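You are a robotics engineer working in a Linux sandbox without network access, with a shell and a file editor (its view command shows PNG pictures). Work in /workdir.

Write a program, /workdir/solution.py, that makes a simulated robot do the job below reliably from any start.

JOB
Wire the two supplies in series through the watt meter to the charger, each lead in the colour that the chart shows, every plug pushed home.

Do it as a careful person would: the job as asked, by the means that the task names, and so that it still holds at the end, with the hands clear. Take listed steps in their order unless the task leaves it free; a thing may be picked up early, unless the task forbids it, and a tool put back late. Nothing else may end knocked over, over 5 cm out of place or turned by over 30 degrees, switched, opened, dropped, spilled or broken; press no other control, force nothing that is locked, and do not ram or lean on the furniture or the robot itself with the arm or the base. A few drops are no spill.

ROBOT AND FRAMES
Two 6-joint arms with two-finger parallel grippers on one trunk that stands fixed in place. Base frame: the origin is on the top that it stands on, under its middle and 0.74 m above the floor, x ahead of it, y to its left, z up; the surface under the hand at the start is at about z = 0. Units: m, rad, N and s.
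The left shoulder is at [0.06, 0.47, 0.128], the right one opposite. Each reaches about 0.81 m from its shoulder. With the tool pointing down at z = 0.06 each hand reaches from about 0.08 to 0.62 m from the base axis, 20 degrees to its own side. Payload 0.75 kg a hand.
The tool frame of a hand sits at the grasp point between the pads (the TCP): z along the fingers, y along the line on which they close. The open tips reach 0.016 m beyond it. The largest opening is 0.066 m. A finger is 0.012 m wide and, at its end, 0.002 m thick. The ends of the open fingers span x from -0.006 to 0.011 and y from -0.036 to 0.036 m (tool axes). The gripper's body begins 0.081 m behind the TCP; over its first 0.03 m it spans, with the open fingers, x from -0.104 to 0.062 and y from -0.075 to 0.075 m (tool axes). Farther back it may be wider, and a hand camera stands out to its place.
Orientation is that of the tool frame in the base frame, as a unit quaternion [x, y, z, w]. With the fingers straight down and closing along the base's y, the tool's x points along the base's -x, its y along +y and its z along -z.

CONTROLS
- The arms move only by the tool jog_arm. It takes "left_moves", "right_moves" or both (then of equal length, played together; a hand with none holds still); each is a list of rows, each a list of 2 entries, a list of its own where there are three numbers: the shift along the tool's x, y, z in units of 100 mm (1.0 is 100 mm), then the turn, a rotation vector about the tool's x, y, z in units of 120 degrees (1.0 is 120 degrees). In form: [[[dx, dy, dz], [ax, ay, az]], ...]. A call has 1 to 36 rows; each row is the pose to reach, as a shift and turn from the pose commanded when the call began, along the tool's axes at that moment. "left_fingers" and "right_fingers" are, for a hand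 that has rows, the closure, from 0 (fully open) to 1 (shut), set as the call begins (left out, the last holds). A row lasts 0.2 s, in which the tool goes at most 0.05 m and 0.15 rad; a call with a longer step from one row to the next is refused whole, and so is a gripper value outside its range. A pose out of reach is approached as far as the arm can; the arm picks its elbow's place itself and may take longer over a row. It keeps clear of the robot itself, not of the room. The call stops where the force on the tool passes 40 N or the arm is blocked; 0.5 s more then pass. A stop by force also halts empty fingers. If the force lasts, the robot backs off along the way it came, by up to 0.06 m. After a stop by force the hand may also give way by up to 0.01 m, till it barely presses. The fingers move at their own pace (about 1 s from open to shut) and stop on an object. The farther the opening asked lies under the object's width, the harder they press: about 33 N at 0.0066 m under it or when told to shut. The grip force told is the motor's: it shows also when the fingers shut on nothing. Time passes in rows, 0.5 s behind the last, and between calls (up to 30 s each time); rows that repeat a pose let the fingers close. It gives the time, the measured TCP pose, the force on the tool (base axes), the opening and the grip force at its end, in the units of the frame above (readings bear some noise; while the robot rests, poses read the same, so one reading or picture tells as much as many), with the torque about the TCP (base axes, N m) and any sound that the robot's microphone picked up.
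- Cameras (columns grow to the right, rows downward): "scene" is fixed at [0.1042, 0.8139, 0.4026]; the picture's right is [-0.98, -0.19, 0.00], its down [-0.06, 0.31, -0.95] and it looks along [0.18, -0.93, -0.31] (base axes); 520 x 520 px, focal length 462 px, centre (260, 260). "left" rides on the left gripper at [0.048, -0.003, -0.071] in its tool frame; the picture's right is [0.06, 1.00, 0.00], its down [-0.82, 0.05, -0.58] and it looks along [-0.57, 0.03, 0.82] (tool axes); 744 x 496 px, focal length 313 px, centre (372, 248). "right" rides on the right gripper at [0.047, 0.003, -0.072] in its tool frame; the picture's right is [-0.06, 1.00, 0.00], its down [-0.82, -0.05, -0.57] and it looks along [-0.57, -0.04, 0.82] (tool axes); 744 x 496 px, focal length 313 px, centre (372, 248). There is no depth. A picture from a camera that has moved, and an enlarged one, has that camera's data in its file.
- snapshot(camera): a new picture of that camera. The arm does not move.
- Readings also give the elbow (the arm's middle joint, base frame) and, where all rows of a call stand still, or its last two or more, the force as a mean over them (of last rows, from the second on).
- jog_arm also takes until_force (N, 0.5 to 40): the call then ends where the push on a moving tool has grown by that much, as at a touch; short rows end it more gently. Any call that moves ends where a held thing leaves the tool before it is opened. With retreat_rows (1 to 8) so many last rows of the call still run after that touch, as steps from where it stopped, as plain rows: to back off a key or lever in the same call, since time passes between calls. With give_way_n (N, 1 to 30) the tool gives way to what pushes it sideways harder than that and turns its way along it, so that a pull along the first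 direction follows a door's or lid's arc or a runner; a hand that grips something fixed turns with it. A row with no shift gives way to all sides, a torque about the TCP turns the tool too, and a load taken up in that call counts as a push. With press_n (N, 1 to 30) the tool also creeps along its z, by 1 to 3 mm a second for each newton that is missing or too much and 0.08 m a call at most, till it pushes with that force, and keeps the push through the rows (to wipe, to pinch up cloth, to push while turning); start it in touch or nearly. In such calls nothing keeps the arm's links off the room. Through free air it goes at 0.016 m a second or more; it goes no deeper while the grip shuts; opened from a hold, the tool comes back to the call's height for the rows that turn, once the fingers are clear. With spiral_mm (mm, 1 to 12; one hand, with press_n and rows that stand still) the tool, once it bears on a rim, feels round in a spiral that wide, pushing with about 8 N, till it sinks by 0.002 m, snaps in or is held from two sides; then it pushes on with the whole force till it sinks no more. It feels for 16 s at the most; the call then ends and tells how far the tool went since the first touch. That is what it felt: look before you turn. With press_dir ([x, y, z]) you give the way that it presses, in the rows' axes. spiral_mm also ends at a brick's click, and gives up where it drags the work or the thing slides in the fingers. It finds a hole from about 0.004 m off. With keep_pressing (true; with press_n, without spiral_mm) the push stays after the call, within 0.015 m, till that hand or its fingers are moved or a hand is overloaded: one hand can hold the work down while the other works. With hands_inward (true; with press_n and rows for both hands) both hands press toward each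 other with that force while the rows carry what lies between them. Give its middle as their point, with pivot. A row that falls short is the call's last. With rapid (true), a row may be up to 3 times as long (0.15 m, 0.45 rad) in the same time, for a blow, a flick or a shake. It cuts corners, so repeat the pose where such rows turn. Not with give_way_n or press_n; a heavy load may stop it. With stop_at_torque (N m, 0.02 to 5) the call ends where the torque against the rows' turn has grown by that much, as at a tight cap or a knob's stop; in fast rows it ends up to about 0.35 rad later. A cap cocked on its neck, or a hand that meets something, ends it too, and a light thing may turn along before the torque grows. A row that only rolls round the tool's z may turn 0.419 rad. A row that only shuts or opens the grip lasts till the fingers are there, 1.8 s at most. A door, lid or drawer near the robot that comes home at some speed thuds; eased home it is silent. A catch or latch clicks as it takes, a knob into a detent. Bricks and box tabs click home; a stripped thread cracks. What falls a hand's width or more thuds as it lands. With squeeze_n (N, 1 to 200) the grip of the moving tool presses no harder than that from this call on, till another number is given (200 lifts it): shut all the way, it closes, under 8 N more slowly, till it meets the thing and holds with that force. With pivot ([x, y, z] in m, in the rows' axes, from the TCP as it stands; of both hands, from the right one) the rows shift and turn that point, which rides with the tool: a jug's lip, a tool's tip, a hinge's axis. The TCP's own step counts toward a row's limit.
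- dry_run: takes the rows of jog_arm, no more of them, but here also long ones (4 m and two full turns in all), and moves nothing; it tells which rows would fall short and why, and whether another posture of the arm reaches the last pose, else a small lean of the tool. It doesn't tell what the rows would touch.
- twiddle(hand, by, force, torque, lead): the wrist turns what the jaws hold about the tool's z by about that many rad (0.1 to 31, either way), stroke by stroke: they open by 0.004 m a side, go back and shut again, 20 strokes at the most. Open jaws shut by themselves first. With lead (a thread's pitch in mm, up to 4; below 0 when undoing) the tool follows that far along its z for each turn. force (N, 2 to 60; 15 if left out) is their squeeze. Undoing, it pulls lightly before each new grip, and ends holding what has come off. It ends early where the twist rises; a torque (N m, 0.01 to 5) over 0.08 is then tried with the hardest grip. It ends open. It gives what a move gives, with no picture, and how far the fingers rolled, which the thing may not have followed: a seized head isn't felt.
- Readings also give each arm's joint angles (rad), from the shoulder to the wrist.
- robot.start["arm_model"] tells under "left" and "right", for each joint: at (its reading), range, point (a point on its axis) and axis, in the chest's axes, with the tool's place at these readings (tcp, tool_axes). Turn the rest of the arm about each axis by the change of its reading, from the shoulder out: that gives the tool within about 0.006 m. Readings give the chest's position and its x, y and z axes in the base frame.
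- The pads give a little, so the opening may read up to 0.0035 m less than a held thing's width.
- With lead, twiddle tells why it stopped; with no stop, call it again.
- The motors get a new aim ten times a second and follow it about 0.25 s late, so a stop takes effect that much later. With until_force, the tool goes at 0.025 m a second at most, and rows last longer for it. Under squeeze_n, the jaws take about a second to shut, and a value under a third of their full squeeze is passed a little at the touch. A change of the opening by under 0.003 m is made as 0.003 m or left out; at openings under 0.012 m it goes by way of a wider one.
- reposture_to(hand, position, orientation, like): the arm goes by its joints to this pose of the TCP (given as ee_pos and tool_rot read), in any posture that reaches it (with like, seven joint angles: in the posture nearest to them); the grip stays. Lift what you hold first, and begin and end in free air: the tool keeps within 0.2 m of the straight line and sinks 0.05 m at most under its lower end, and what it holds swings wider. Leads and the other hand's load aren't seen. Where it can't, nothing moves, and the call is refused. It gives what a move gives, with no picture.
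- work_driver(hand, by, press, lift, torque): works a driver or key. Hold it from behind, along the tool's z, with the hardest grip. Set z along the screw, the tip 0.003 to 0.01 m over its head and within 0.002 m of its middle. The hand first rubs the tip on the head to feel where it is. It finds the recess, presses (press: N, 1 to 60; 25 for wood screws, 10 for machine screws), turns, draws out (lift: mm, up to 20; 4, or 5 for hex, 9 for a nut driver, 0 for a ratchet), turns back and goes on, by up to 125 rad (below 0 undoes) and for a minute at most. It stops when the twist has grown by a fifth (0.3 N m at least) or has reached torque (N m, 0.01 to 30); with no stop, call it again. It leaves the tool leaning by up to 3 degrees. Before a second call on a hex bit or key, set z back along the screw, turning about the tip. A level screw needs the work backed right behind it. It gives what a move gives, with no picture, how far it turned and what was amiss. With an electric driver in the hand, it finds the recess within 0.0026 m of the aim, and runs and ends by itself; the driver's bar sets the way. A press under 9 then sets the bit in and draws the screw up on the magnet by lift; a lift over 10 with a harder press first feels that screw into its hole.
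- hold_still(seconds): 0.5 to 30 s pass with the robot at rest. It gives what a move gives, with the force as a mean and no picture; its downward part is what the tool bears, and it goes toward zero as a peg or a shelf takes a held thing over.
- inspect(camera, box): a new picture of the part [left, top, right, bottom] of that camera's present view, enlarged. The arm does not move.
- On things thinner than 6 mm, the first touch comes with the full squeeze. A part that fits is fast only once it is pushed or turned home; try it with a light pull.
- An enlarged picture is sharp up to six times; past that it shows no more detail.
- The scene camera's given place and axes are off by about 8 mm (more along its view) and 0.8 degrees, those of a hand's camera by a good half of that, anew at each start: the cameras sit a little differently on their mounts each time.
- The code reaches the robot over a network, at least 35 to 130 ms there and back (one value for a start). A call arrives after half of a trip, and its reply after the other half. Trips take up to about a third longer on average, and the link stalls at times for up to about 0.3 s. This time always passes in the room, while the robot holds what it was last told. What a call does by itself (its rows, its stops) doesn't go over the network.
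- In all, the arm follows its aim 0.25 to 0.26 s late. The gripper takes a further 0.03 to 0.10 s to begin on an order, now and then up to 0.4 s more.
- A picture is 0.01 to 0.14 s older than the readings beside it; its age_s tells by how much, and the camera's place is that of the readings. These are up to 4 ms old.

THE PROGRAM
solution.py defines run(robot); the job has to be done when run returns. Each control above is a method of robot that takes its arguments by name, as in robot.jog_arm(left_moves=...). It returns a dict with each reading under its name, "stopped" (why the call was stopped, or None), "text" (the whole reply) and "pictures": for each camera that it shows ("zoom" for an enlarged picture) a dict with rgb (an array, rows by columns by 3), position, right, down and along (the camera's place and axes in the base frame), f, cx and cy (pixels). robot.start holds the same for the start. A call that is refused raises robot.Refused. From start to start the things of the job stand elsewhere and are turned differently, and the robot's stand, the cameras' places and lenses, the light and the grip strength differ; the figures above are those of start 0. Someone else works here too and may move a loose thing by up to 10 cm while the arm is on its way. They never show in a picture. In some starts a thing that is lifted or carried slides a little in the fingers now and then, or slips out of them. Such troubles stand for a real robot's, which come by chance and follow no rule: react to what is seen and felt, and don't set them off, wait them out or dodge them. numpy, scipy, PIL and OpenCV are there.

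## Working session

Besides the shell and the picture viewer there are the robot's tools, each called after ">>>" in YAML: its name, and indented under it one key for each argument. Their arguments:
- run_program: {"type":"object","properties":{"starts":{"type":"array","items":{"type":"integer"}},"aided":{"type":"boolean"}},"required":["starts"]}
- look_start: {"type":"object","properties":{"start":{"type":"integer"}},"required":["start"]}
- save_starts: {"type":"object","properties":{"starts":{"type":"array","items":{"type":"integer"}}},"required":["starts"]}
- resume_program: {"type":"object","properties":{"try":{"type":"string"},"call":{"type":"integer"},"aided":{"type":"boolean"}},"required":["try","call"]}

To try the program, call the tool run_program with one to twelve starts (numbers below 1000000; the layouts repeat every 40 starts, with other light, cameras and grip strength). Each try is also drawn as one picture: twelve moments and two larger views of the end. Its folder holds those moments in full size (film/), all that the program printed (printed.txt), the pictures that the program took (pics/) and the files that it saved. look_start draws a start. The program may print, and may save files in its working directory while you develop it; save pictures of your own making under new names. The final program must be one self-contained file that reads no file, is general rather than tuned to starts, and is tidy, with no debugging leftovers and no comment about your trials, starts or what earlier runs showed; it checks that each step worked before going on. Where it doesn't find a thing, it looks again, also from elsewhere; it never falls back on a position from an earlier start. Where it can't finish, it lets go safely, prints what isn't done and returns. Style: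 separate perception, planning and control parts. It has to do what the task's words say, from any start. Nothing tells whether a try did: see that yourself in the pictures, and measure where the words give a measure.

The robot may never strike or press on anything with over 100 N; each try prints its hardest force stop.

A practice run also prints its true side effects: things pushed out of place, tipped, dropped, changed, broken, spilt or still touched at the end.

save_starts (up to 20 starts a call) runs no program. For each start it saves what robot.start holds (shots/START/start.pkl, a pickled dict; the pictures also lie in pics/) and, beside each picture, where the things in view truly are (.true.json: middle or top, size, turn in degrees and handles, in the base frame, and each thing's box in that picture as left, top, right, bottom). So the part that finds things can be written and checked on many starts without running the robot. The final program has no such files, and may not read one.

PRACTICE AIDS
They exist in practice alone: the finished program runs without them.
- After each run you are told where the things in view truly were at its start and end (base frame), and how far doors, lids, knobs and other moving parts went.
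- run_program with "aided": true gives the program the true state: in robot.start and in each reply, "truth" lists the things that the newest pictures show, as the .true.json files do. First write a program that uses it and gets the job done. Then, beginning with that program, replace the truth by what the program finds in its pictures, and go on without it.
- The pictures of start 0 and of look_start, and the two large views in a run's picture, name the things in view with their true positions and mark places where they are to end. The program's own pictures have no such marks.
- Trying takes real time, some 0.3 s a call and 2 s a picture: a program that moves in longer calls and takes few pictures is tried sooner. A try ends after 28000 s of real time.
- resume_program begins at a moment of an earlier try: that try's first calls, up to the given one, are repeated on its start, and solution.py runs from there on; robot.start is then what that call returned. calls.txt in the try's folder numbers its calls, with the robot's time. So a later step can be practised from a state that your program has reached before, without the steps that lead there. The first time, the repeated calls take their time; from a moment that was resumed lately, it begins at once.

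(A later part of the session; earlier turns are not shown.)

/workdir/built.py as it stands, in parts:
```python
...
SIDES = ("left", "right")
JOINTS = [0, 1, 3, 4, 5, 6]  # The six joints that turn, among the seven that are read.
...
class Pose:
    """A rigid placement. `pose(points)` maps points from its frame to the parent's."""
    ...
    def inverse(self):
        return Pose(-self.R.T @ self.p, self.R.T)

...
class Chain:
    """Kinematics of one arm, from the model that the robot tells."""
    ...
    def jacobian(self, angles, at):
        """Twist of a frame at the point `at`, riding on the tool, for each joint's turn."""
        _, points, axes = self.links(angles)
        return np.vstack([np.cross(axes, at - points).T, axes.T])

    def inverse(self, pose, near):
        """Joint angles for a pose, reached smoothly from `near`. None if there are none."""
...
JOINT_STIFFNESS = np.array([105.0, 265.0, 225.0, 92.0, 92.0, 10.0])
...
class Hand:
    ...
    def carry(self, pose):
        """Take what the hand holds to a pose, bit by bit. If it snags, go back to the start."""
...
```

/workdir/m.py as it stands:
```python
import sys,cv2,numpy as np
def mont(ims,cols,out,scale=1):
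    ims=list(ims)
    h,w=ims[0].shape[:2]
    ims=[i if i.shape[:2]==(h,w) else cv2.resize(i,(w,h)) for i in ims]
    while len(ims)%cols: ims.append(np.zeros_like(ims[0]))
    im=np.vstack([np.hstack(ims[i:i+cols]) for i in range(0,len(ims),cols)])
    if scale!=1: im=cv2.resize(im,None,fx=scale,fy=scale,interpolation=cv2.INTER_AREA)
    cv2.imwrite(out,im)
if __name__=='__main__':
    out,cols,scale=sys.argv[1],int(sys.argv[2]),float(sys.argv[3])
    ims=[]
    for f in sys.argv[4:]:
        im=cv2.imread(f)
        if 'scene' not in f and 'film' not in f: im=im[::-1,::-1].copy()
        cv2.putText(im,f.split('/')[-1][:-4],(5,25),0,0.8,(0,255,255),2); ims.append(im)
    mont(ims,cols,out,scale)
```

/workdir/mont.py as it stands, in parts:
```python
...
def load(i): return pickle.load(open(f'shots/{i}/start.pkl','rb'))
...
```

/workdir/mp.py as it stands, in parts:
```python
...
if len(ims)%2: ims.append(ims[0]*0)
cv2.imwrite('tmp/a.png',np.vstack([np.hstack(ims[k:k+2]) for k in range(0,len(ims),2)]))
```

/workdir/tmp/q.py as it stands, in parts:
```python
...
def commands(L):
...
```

```bash
cd /workdir && cat runs/032_start207/pics/004_left.json | head -30; cat > pl.py <<'E'
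"""python3 pl.py RUN : list of pictures with camera place"""
import glob,json,sys,os
run=glob.glob('runs/'+sys.argv[1])[0]
for f in sorted(glob.glob(run+'/pics/*.json'),key=lambda f:int(os.path.basename(f).split('_')[0])):
    d=json.load(open(f)); p=d.get('position') or d.get('camera',{}).get('position')
    print(os.path.basename(f)[:-5],[round(v*1000) for v in p],end='; ')
E
python3 pl.py 032_start207 | cut -c1-14000
```

```text
{"position": [0.1422, 0.1994, 0.1797], "right": [-0.0617, 0.9981, -0.0039], "down": [0.8141, 0.0526, 0.5783], "along": [0.5773, 0.0325, -0.8159], "f": 312.6, "cx": 372.0, "cy": 248.0, "age_s": 0.05}000_left [270, 155, 312]; 000_scene [-479, 752, 835]; 000_right [294, -88, 313]; 004_left [142, 199, 180]; 006_left [107, 172, 178]; 008_left [130, 231, 180]; 011_left [130, 178, 200]; 013_left [138, 32, 198]; 016_left [190, 32, 140]; 018_left [187, 169, 142]; 023_right [142, -198, 179]; 026_right [108, -172, 179]; 028_right [128, -228, 178]; 030_right [132, -181, 198]; 033_right [141, -37, 192]; 035_right [198, -46, 137]; 037_right [194, -182, 139]; 043_zoom [278, 202, 556]; 044_zoom [278, 202, 556]; 046_zoom [288, -203, 554]; 047_zoom [288, -203, 554]; 050_zoom [111, 202, 143]; 052_zoom [104, 201, 98]; 071_zoom [179, 70, 138]; 073_zoom [201, 69, 111]; 099_zoom [195, 70, 174]; 104_zoom [276, 199, 553]; 105_zoom [276, 199, 553]; 107_zoom [284, -202, 556]; 108_zoom [284, -202, 556]; 111_zoom [152, 177, 145]; 113_zoom [148, 180, 98]; 127_zoom [170, 268, 138]; 129_zoom [191, 269, 110]; 157_zoom [194, 268, 177]; 161_zoom [276, 198, 555]; 162_zoom [276, 198, 555]; 164_zoom [280, -205, 556]; 165_zoom [280, -205, 556]; 168_zoom [34, 76, 155]; 177_zoom [276, 199, 556]; 178_zoom [276, 199, 556]; 180_zoom [283, -202, 556]; 181_zoom [283, -202, 556]; 183_zoom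 [106, 113, 159]; 194_zoom [278, 198, 555]; 196_zoom [278, 198, 555]; 198_zoom [284, -203, 556]; 199_zoom [284, -203, 556]; 201_zoom [92, 102, 145]; 203_zoom [92, 103, 98]; 220_zoom [173, 230, 135]; 222_zoom [191, 228, 110]; 241_zoom [195, 231, 175]; 245_zoom [278, 199, 554]; 246_zoom [278, 199, 554]; 248_zoom [283, -204, 556]; 249_zoom [283, -204, 556]; 252_zoom [107, 178, 157]; 262_zoom [278, 198, 556]; 263_zoom [278, 198, 556]; 266_zoom [284, -202, 555]; 267_zoom [284, -202, 555]; 269_zoom [119, 156, 159]; 280_zoom [276, 198, 557]; 281_zoom [276, 198, 557]; 283_zoom [284, -202, 556]; 284_zoom [284, -202, 556]; 286_zoom [164, 168, 128]; 288_zoom [164, 173, 85]; 296_zoom [275, 199, 558]; 297_zoom [275, 199, 558]; 299_zoom [285, -202, 553]; 300_zoom [286, -202, 553]; 303_zoom [107, 199, 154]; 314_zoom [277, 199, 554]; 315_zoom [277, 199, 554]; 317_zoom [283, -203, 556]; 318_zoom [283, -203, 556]; 321_zoom [120, 214, 154]; 331_zoom [276, 200, 556]; 332_zoom [276, 200, 556]; 334_zoom [285, -202, 554]; 335_zoom [285, -202, 554]; 338_zoom [111, 238, 157]; 348_zoom [274, 198, 557]; 349_zoom [274, 198, 557]; 351_zoom [285, -202, 554]; 352_zoom [285, -202, 554]; 355_zoom [180, 166, 145]; 357_zoom [178, 168, 98]; 364_zoom [278, 198, 554]; 365_zoom [278, 198, 554]; 367_zoom [284, -201, 556]; 368_zoom [284, -201, 556]; 371_zoom [187, 178, 130]; 373_zoom [181, 175, 85]; 383_zoom [159, 177, 118]; 385_zoom [178, 171, 106]; 403_zoom [198, 172, 176]; 407_zoom [277, 201, 556]; 408_zoom [277, 201, 555]; 411_zoom [284, -202, 555]; 412_zoom [284, -202, 555]; 414_zoom [159, -106, 139]; 416_zoom [159, -106, 92]; 435_zoom [175, 135, 138]; 437_zoom [208, 137, 124]; 455_zoom [196, 133, 176]; 459_zoom [276, 200, 556]; 460_zoom [276, 200, 556]; 462_zoom [284, -202, 555]; 463_zoom [284, -202, 555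]; 465_zoom [177, 33, 147]; 467_zoom [173, 23, 97]; 479_zoom [178, 33, 136]; 481_zoom [204, 30, 116]; 498_zoom [204, 30, 175]; 503_zoom [280, 198, 554]; 504_zoom [280, 198, 554]; 506_zoom [284, -201, 556]; 507_zoom [284, -201, 556]; 509_zoom [96, -188, 146]; 511_zoom [99, -195, 96]; 526_zoom [194, -57, 136]; 528_zoom [215, -56, 110]; 547_zoom [209, -52, 173]; 551_zoom [276, 198, 555]; 552_zoom [276, 198, 555]; 554_zoom [286, -203, 555]; 555_zoom [286, -203, 555]; 558_zoom [165, -169, 142]; 560_zoom [165, -171, 96]; 571_zoom [190, -179, 135]; 573_zoom [213, -178, 109]; 598_zoom [216, -179, 172]; 602_zoom [277, 198, 556]; 603_zoom [277, 198, 556]; 605_zoom [285, -204, 557]; 606_zoom [285, -204, 557]; 608_zoom [87, 157, 152]; 620_zoom [272, 200, 557]; 621_zoom [272, 200, 557]; 623_zoom [284, -203, 556]; 624_zoom [284, -203, 556]; 626_zoom [90, 177, 146]; 628_zoom [90, 177, 97]; 646_zoom [178, -20, 137]; 648_zoom [201, -22, 110]; 664_zoom [206, -11, 174]; 668_zoom [273, 202, 556]; 669_zoom [273, 202, 556]; 671_zoom [284, -202, 554]; 672_zoom [284, -202, 554]; 675_zoom [188, 123, 120]; 677_zoom [192, 120, 81]; 684_zoom [276, 198, 555]; 685_zoom [276, 198, 555]; 687_zoom [284, -202, 555]; 688_zoom [284, -202, 555]; 690_zoom [194, 118, 132]; 692_zoom [198, 117, 95]; 699_zoom [276, 199, 556]; 700_zoom [276, 199, 556]; 702_zoom [282, -205, 556]; 703_zoom [282, -205, 555]; 705_zoom [181, 120, 124]; 707_zoom [184, 116, 81]; 726_zoom [211, -137, 171]; 728_right [130, -188, 194]; 730_zoom [218, -209, 175]; 734_zoom [278, 198, 555]; 735_zoom [278, 198, 555]; 737_zoom [284, -202, 556]; 738_zoom [284, -202, 556]; 740_zoom [168, 73, 124]; 742_zoom [178, 77, 89]; 747_zoom [276, 200, 556]; 748_zoom [276, 200, 556]; 750_zoom [281, -204, 557]; 751_zoom [281, -204, 557]; 754_zoom [205, 158, 154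]; 759_zoom [276, 198, 557]; 760_zoom [276, 198, 557]; 762_zoom [282, -204, 556]; 763_zoom [282, -204, 556]; 765_zoom [147, 105, 123]; 769_zoom [275, 198, 553]; 770_zoom [275, 198, 553]; 772_zoom [280, -205, 560]; 773_zoom [280, -206, 560]; 775_zoom [140, -18, 152]; 786_zoom [277, 199, 555]; 787_zoom [277, 199, 555]; 789_zoom [283, -203, 556]; 790_zoom [283, -203, 556]; 792_zoom [145, 105, 143]; 796_zoom [275, 198, 557]; 797_zoom [275, 198, 557]; 799_zoom [283, -203, 556]; 800_zoom [283, -203, 556]; 802_zoom [138, 72, 153]; 812_zoom [275, 200, 556]; 813_zoom [275, 200, 556]; 815_zoom [283, -203, 556]; 816_zoom [283, -203, 556]; 819_zoom [161, 74, 138]; 823_zoom [276, 199, 556]; 824_zoom [276, 199, 556]; 826_zoom [281, -204, 558]; 827_zoom [280, -204, 558]; 829_zoom [158, 65, 128]; 831_zoom [171, 70, 87]; 835_zoom [276, 199, 555]; 836_zoom [276, 199, 555]; 838_zoom [285, -203, 558]; 839_zoom [285, -203, 558]; 841_zoom [325, 249, 558]; 842_zoom [325, 249, 558]; 844_zoom [333, -258, 558]; 845_zoom [333, -258, 558]; 847_zoom [217, 164, 528]; 848_zoom [217, 164, 528]; 850_zoom [229, -162, 525]; 851_zoom [229, -162, 525]; 853_zoom [136, 72, 154]; 864_zoom [274, 199, 558]; 865_zoom [274, 199, 558]; 867_zoom [286, -201, 558]; 868_zoom [286, -201, 558]; 870_zoom [155, 96, 143]; 873_zoom [275, 199, 555]; 874_zoom [275, 199, 555]; 876_zoom [285, -202, 557]; 877_zoom [285, -202, 557]; 879_zoom [127, -16, 156]; 893_zoom [278, 197, 551]; 894_zoom [278, 197, 552]; 896_zoom [285, -203, 556]; 897_zoom [285, -203, 556]; 899_zoom [130, 66, 151]; 910_zoom [273, 199, 557]; 911_zoom [273, 199, 557]; 913_zoom [282, -203, 558]; 914_zoom [282, -203, 558]; 916_zoom [138, 93, 119]; 918_zoom [156, 82, 118]; 939_zoom [207, -198, 169]; 941_right [130, -195, 188]; 943_zoom [223, -281, 171]; 948_zoom [273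, 200, 556]; 949_zoom [273, 200, 556]; 951_zoom [283, -205, 558]; 952_zoom [283, -205, 558]; 954_zoom [130, 18, 141]; 958_zoom [275, 199, 554]; 959_zoom [275, 199, 554]; 961_zoom [280, -204, 558]; 962_zoom [280, -204, 558]; 964_zoom [125, 58, 137]; 968_zoom [275, 199, 556]; 969_zoom [275, 199, 556]; 971_zoom [282, -204, 560]; 972_zoom [282, -204, 560]; 974_zoom [131, 20, 137]; 978_zoom [276, 198, 555]; 979_zoom [276, 198, 555]; 981_zoom [284, -203, 555]; 982_zoom [284, -203, 555]; 984_zoom [121, 39, 126]; 988_zoom [274, 199, 557]; 989_zoom [274, 199, 557]; 992_zoom [284, -203, 557]; 993_zoom [284, -203, 557]; 995_zoom [136, 18, 139]; 999_zoom [273, 200, 557]; 1000_zoom [273, 200, 557]; 1002_zoom [285, -204, 558]; 1003_zoom [285, -204, 558]; 1005_zoom [114, 46, 125]; 1009_zoom [277, 199, 555]; 1010_zoom [277, 199, 555]; 1012_zoom [285, -204, 559]; 1013_zoom [285, -204, 559]; 1015_zoom [327, 251, 557]; 1016_zoom [327, 251, 557]; 1018_zoom [333, -254, 559]; 1019_zoom [333, -254, 559]; 1022_zoom [168, 45, 142]; 1027_zoom [273, 200, 558]; 1028_zoom [273, 200, 558]; 1030_zoom [286, -201, 553]; 1031_zoom [286, -201, 553]; 1033_zoom [326, 247, 554]; 1034_zoom [326, 247, 555]; 1036_zoom [336, -256, 558]; 1037_zoom [336, -256, 558]; 1039_zoom [220, 159, 528]; 1040_zoom [220, 159, 528]; 1043_zoom [224, -164, 529]; 1044_zoom [224, -164, 529]; 1046_zoom [172, 116, 139]; 1050_zoom [276, 200, 554]; 1051_zoom [276, 200, 554]; 1053_zoom [284, -202, 559]; 1054_zoom [284, -202, 559]; 1056_zoom [328, 254, 556]; 1057_zoom [328, 254, 556]; 1059_zoom [336, -256, 559]; 1060_zoom [336, -256, 559]; 1062_zoom [220, 160, 526]; 1063_zoom [220, 160, 526]; 1065_zoom [227, -163, 526]; 1066_zoom [227, -163, 526]; 1068_zoom [141, 6, 125]; 1072_zoom [277, 197, 554]; 1073_zoom [277, 197, 554]; 1075_zoom [285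, -202, 558]; 1076_zoom [285, -202, 558]; 1078_zoom [329, 252, 554]; 1079_zoom [329, 252, 554]; 1081_zoom [332, -254, 561]; 1082_zoom [332, -254, 561]; 1084_zoom [219, 159, 526]; 1085_zoom [219, 159, 526]; 1087_zoom [229, -163, 532]; 1088_zoom [229, -163, 532]; 1091_zoom [179, 104, 146]; 1095_zoom [278, 198, 556]; 1096_zoom [278, 198, 556]; 1098_zoom [286, -200, 554]; 1099_zoom [286, -200, 554]; 1101_zoom [326, 250, 555]; 1102_zoom [326, 250, 555]; 1104_zoom [334, -256, 556]; 1105_zoom [334, -256, 556]; 1107_zoom [221, 160, 529]; 1108_zoom [221, 160, 529]; 1110_zoom [232, -164, 530]; 1111_zoom [232, -164, 530]; 1113_zoom [126, 30, 138]; 1117_zoom [278, 198, 553]; 1118_zoom [278, 198, 553]; 1120_zoom [284, -205, 557]; 1121_zoom [284, -205, 557]; 1123_zoom [326, 251, 557]; 1124_zoom [326, 251, 557]; 1126_zoom [336, -252, 558]; 1127_zoom [336, -252, 558]; 1129_zoom [222, 161, 529]; 1130_zoom [222, 161, 529]; 1132_zoom [226, -164, 528]; 1133_zoom [226, -164, 528]; 1135_zoom [119, 172, 143]; 1139_zoom [274, 199, 556]; 1140_zoom [274, 199, 556]; 1142_zoom [284, -204, 556]; 1143_zoom [284, -204, 556]; 1145_zoom [331, 250, 557]; 1146_zoom [331, 250, 557]; 1148_zoom [337, -253, 558]; 1149_zoom [337, -253, 558]; 1151_zoom [220, 162, 529]; 1152_zoom [220, 162, 529]; 1154_zoom [230, -163, 531]; 1155_zoom [230, -163, 531]; 1158_zoom [114, 146, 148]; 1162_zoom [276, 200, 556]; 1163_zoom [276, 200, 556]; 1165_zoom [285, -204, 555]; 1166_zoom [285, -204, 555]; 1168_zoom [326, 250, 553]; 1169_zoom [326, 250, 553]; 1171_zoom [334, -253, 557]; 1172_zoom [334, -253, 557]; 1174_zoom [224, 161, 526]; 1175_zoom [224, 161, 526]; 1177_zoom [233, -161, 527]; 1178_zoom [233, -161, 527]; 1180_zoom [123, -30, 138]; 1184_zoom [276, 199, 554]; 1185_zoom [276, 199, 554]; 1187_zoom [284, -202, 557]; 1188_zoom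 [284, -202, 557]; 1190_zoom [329, 249, 557]; 1191_zoom [329, 249, 557]; 1193_zoom [336, -256, 557]; 1194_zoom [336, -256, 557]; 1196_zoom [222, 158, 527]; 1197_zoom [222, 158, 527]; 1199_zoom [231, -162, 529]; 1200_zoom [230, -162, 529]; 1202_zoom [144, 31, 124]; 1206_zoom [275, 196, 555]; 1207_zoom [275, 196, 555]; 1209_zoom [284, -203, 557]; 1210_zoom [284, -203, 557]; 1212_zoom [324, 253, 554]; 1213_zoom [324, 253, 554]; 1215_zoom [333, -255, 560]; 1216_zoom [333, -255, 560]; 1218_zoom [222, 157, 524]; 1219_zoom [222, 157, 524]; 1221_zoom [229, -163, 530]; 1222_zoom [229, -163, 530]; 1225_zoom [125, 12, 135]; 1229_zoom [277, 199, 554]; 1230_zoom [277, 199, 554]; 1232_zoom [286, -205, 557]; 1233_zoom [286, -205, 557]; 1235_zoom [330, 250, 556]; 1236_zoom [330, 250, 556]; 1238_zoom [334, -255, 559]; 1239_zoom [334, -255, 559]; 1241_zoom [224, 159, 528]; 1242_zoom [224, 159, 528]; 1244_zoom [226, -165, 529]; 1245_zoom [226, -165, 529]; 1247_zoom [105, 109, 175]; 1249_zoom [131, 21, 176]; 1253_zoom [171, -68, 176]; 1255_zoom [192, -159, 177]; 1257_zoom [227, -280, 176]; 1285_zoom [127, 40, 176]; 1289_zoom [278, 200, 556]; 1290_zoom [278, 200, 556]; 1292_zoom [285, -202, 557]; 1293_zoom [285, -202, 557]; 1295_zoom [149, -11, 152]; 1305_zoom [276, 199, 555]; 1306_zoom [276, 199, 555]; 1308_zoom [283, -203, 559]; 1309_zoom [283, -203, 559]; 1311_zoom [132, -21, 125]; 1315_zoom [276, 200, 555]; 1316_zoom [276, 200, 555]; 1318_zoom [281, -204, 559]; 1319_zoom [281, -204, 559]; 1321_zoom [121, 30, 128]; 1325_zoom [275, 199, 555]; 1326_zoom [275, 199, 555]; 1328_zoom [288, -202, 553]; 1329_zoom [288, -202, 553]; 1331_zoom [124, -3, 140]; 1335_zoom [275, 199, 556]; 1336_zoom [275, 199, 556]; 1338_zoom [285, -204, 558]; 1339_zoom [285, -204, 558]; 1341_zoom [111, 42, 127]; 1346_zoom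 [276, 198, 554]; 1347_zoom [276, 198, 554]; 1349_zoom [285, -202, 554]; 1350_zoom [285, -202, 555]; 1352_zoom [137, -21, 154]; 1362_zoom [275, 199, 556]; 1363_zoom [275, 199, 556]; 1365_zoom [284, -200, 558]; 1366_zoom [284, -200, 558]; 1368_zoom [140, -5, 142]; 1372_zoom [275, 199, 556]; 1373_zoom [275, 199, 556]; 1375_zoom [285, -203, 558]; 1376_zoom [285, -203, 558]; 1378_zoom [121, 16, 126]; 1382_zoom [274, 199, 558]; 1383_zoom [274, 199, 558]; 1385_zoom [285, -203, 556]; 1386_zoom [285, -203, 556]; 1388_zoom [331, 249, 554]; 1389_zoom [331, 249, 554]; 1391_zoom [336, -251, 558]; 1392_zoom [336, -251, 558]; 1394_zoom [133, -9, 142]; 1398_zoom [272, 202, 558]; 1399_zoom [272, 202, 558]; 1401_zoom [285, -203, 556]; 1402_zoom [285, -203, 556]; 1404_zoom [328, 248, 551]; 1405_zoom [328, 248, 551]; 1407_zoom [333, -258, 558]; 1408_zoom [333, -258, 558]; 1410_zoom [128, 20, 130]; 1415_zoom [273, 199, 558]; 1416_zoom [273, 199, 558]; 1418_zoom [283, -203, 558]; 1419_zoom [283, -203, 558]; 1421_zoom [330, 248, 552]; 1422_zoom [330, 248, 552]; 1424_zoom [333, -252, 563]; 1425_zoom [333, -252, 563]; 1427_zoom [219, 159, 525]; 1428_zoom [219, 159, 525]; 1430_zoom [233, -168, 530]; 1431_zoom [233, -168, 530]; 1433_zoom [117, 28, 126]; 1437_zoom [275, 199, 555]; 1438_zoom [275, 199, 555]; 1440_zoom [282, -204, 560]; 1441_zoom [282, -204, 560]; 1443_zoom [329, 253, 553]; 1444_zoom [329, 253, 553]; 1446_zoom [332, -256, 560]; 1447_zoom [332, -256, 560]; 1449_zoom [126, -25, 126]; 1453_zoom [275, 202, 555]; 1454_zoom [275, 202, 555]; 1456_zoom [286, -203, 558]; 1457_zoom [286, -203, 558]; 1459_zoom [331, 245, 554]; 1460_zoom [331, 245, 554]; 1462_zoom [332, -254, 560]; 1463_zoom [332, -254, 560]; 1465_zoom [220, 160, 528]; 1466_zoom [220, 160, 528]; 1468_zoom [234, -163, 529]; 1469_zoom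 [233, -163, 529]; 1471_zoom [110, 156, 133]; 1475_zoom [277, 200, 554]; 1476_zoom [277, 200, 554]; 1478_zoom [287, -200, 556]; 1479_zoom [287, -200, 556]; 1481_zoom [331, 250, 554]; 1482_zoom [331, 250, 554
```

```bash
cd /workdir && cat > pm.py <<'E'
"""python3 pm.py RUN cols width n... : montage of saved pictures"""
import glob,sys,cv2,numpy as np
run=glob.glob('runs/'+sys.argv[1])[0]; cols=int(sys.argv[2]); W=int(sys.argv[3]); ims=[]
for n in sys.argv[4:]:
    im=cv2.imread(glob.glob(run+'/pics/%03d_*.png'%int(n))[0])[::-1,::-1]
    H=int(W*0.72); s=min(W/im.shape[1],H/im.shape[0]); im=cv2.resize(im,None,fx=s,fy=s,interpolation=cv2.INTER_AREA)
    c=np.zeros((H,W,3),'u1'); c[:im.shape[0],:im.shape[1]]=im[:H,:W]; cv2.putText(c,n,(4,20),0,.7,(0,255,255),2); ims.append(c)
while len(ims)%cols: ims.append(ims[0]*0)
cv2.imwrite('tmp/a.png',np.vstack([np.hstack(ims[i:i+cols]) for i in range(0,len(ims),cols)]))
E
python3 pm.py 032_start207 4 450 43 104 161 194 245 296 364 407 459 503 602 620 668 699 734 910 | true
```

```text
(no output)
```

View /workdir/tmp/a.png

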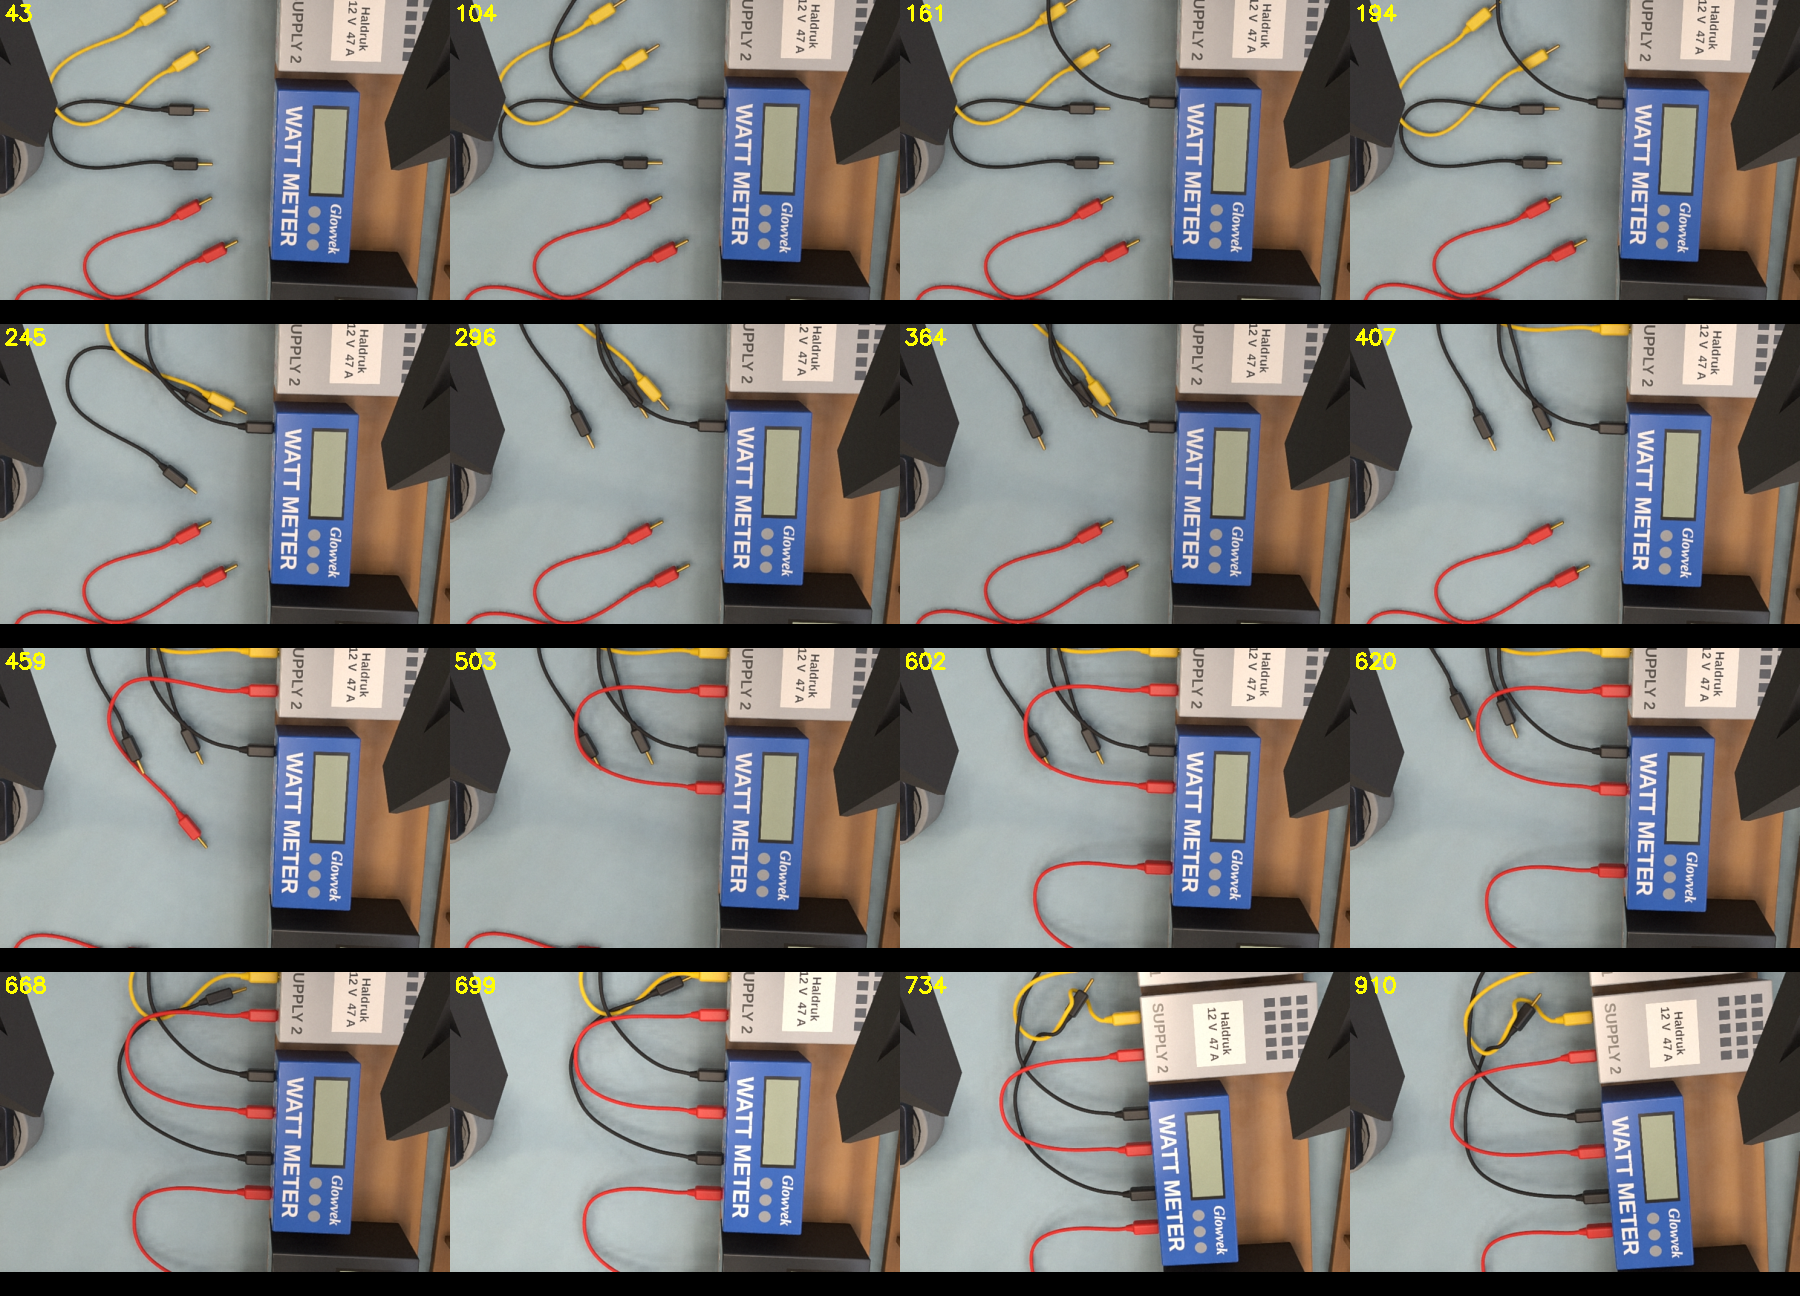

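```bash
cd /workdir && cat tmp/q.py; grep -h snag runs/*/notes.txt | head; cat > tmp/x.py <<'E'
import sys; sys.path.insert(0,'tmp')
from dev import *
from q import commands
rows=[]
for run in sorted(glob.glob('runs/031_*')+glob.glob('runs/021_*')):
    if run.endswith('150'): continue
    L=pickle.load(open(run+'/log.pkl','rb')); C,M=commands(L); st=L[0][2]
    chest=Pose(st["chest position"], np.array(st["chest axes"]).T); CH={s:Chain(st['arm_model'][s],chest) for s in SIDES}
    N=[l.split(None,2) for l in open(run+'/notes.txt')]
    for i,(n,k,*r) in enumerate(N):
        if k=='opening' and i+1<len(N) and N[i+1][1]=='in':
            a,b=int(n),int(N[i+1][0]); side='left' if 'left_moves' in L[a][1] else 'right'; ch=CH[side]; prev=None
            for m in range(a,b):
                r=L[m][2]; P=Pose(r[side+'_ee_pos'],Rotation.from_quat(r[side+'_tool_rot']).as_matrix())
                q=ch.inverse(P,np.array(r[side+'_joint angles'])[JOINTS]); qc=ch.inverse(C[m][side],q)
                rows.append(dict(run=run,m=m,first=m==a,q=q,lag=qc-q,J=ch.jacobian(q,P.p),w=np.r_[r[side+'_wrist_force'],r[side+'_ft_torque']],p=P.p,side=side))
    del L
pickle.dump(rows,open('tmp/carry.pkl','wb')); print(len(rows))
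lag=np.array([r['lag'] for r in rows]); tq=np.array([r['w']@r['J'] for r in rows])
print('lag torque sd',(lag*JOINT_STIFFNESS).std(0),np.percentile(np.abs(lag*JOINT_STIFFNESS),[99,100],axis=0)); print('read torque sd',tq.std(0),np.percentile(np.abs(tq),[99,100],axis=0))
W=np.array([r['w'] for r in rows]); print(W.std(0),np.percentile(np.abs(W),[99,100],axis=0))
E
python3 - < tmp/x.py
```

```text
from dev import *
def commands(L):
    def pose(r,s): return Pose(r[s+'_ee_pos'],Rotation.from_quat(r[s+'_tool_rot']).as_matrix())
    C={s:pose(L[0][2],s) for s in SIDES}; out=[dict(C)]; M=[dict(C)]; last=L[0][2]
    for n,k,r in L[1:]:
        if 'left_ee_pos' in r: last=r
        if n=='jog_arm':
            for s in SIDES:
                if s+'_moves' in k:
                    a,b=k[s+'_moves'][-1]; C[s]=C[s]@Pose(np.array(a)*.1,rotation(np.array(b)*120*DEG))
            if r['stopped']: C={s:pose(r,s) for s in SIDES}
        out.append(dict(C)); M.append({s:pose(last,s) for s in SIDES})
    return out,M
if __name__=='__main__':
    L=pickle.load(open('runs/020_start53/log.pkl','rb')); C,M=commands(L)
    for i in (260,266,267,268,270,272,277,279,290,300,326,330,338,342,343,346,350,351,352,353,356):
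        print(i,*[(C[i][s].twist_from(M[i][s])*np.repeat([1000,1/DEG],3)).round(1) for s in SIDES], np.round(L[i][2].get('right_wrist_force',0)))
190 snag [5.0 12.0 1.0] [272.6 78.1 78.5]
191 SETBACK the lead snagged
282 snag [5.0 14.0 1.0] [298.0 78.3 79.7]
283 SETBACK the lead snagged
299 snag [2.0 -13.0 -2.0] [254.9 -53.6 33.6]
300 SETBACK the lead snagged
330 snag [12.0 -25.0 -5.0] [293.3 98.7 85.2]
331 SETBACK the lead snagged
493 snag [2.0 -14.0 0.0] [253.3 -105.4 42.7]
494 SETBACK the lead snagged
1697
lag torque sd [0.32 1.92 1.41 0.61 0.49 0.05] [[ 0.98  6.5   3.9   2.21  1.38  0.16]
 [ 1.5  18.93 19.97  2.78  3.96  0.25]]
read torque sd [0.29 0.47 1.12 0.14 0.68 0.05] [[0.81 1.6  2.88 0.38 2.2  0.13]
 [1.68 2.75 3.73 0.56 3.38 0.16]]
[1.58 3.38 0.98 0.07 0.06 0.05] [[ 4.   10.9   3.    0.14  0.13  0.13]
 [ 5.9  16.3   4.4   0.24  0.17  0.15]]
```

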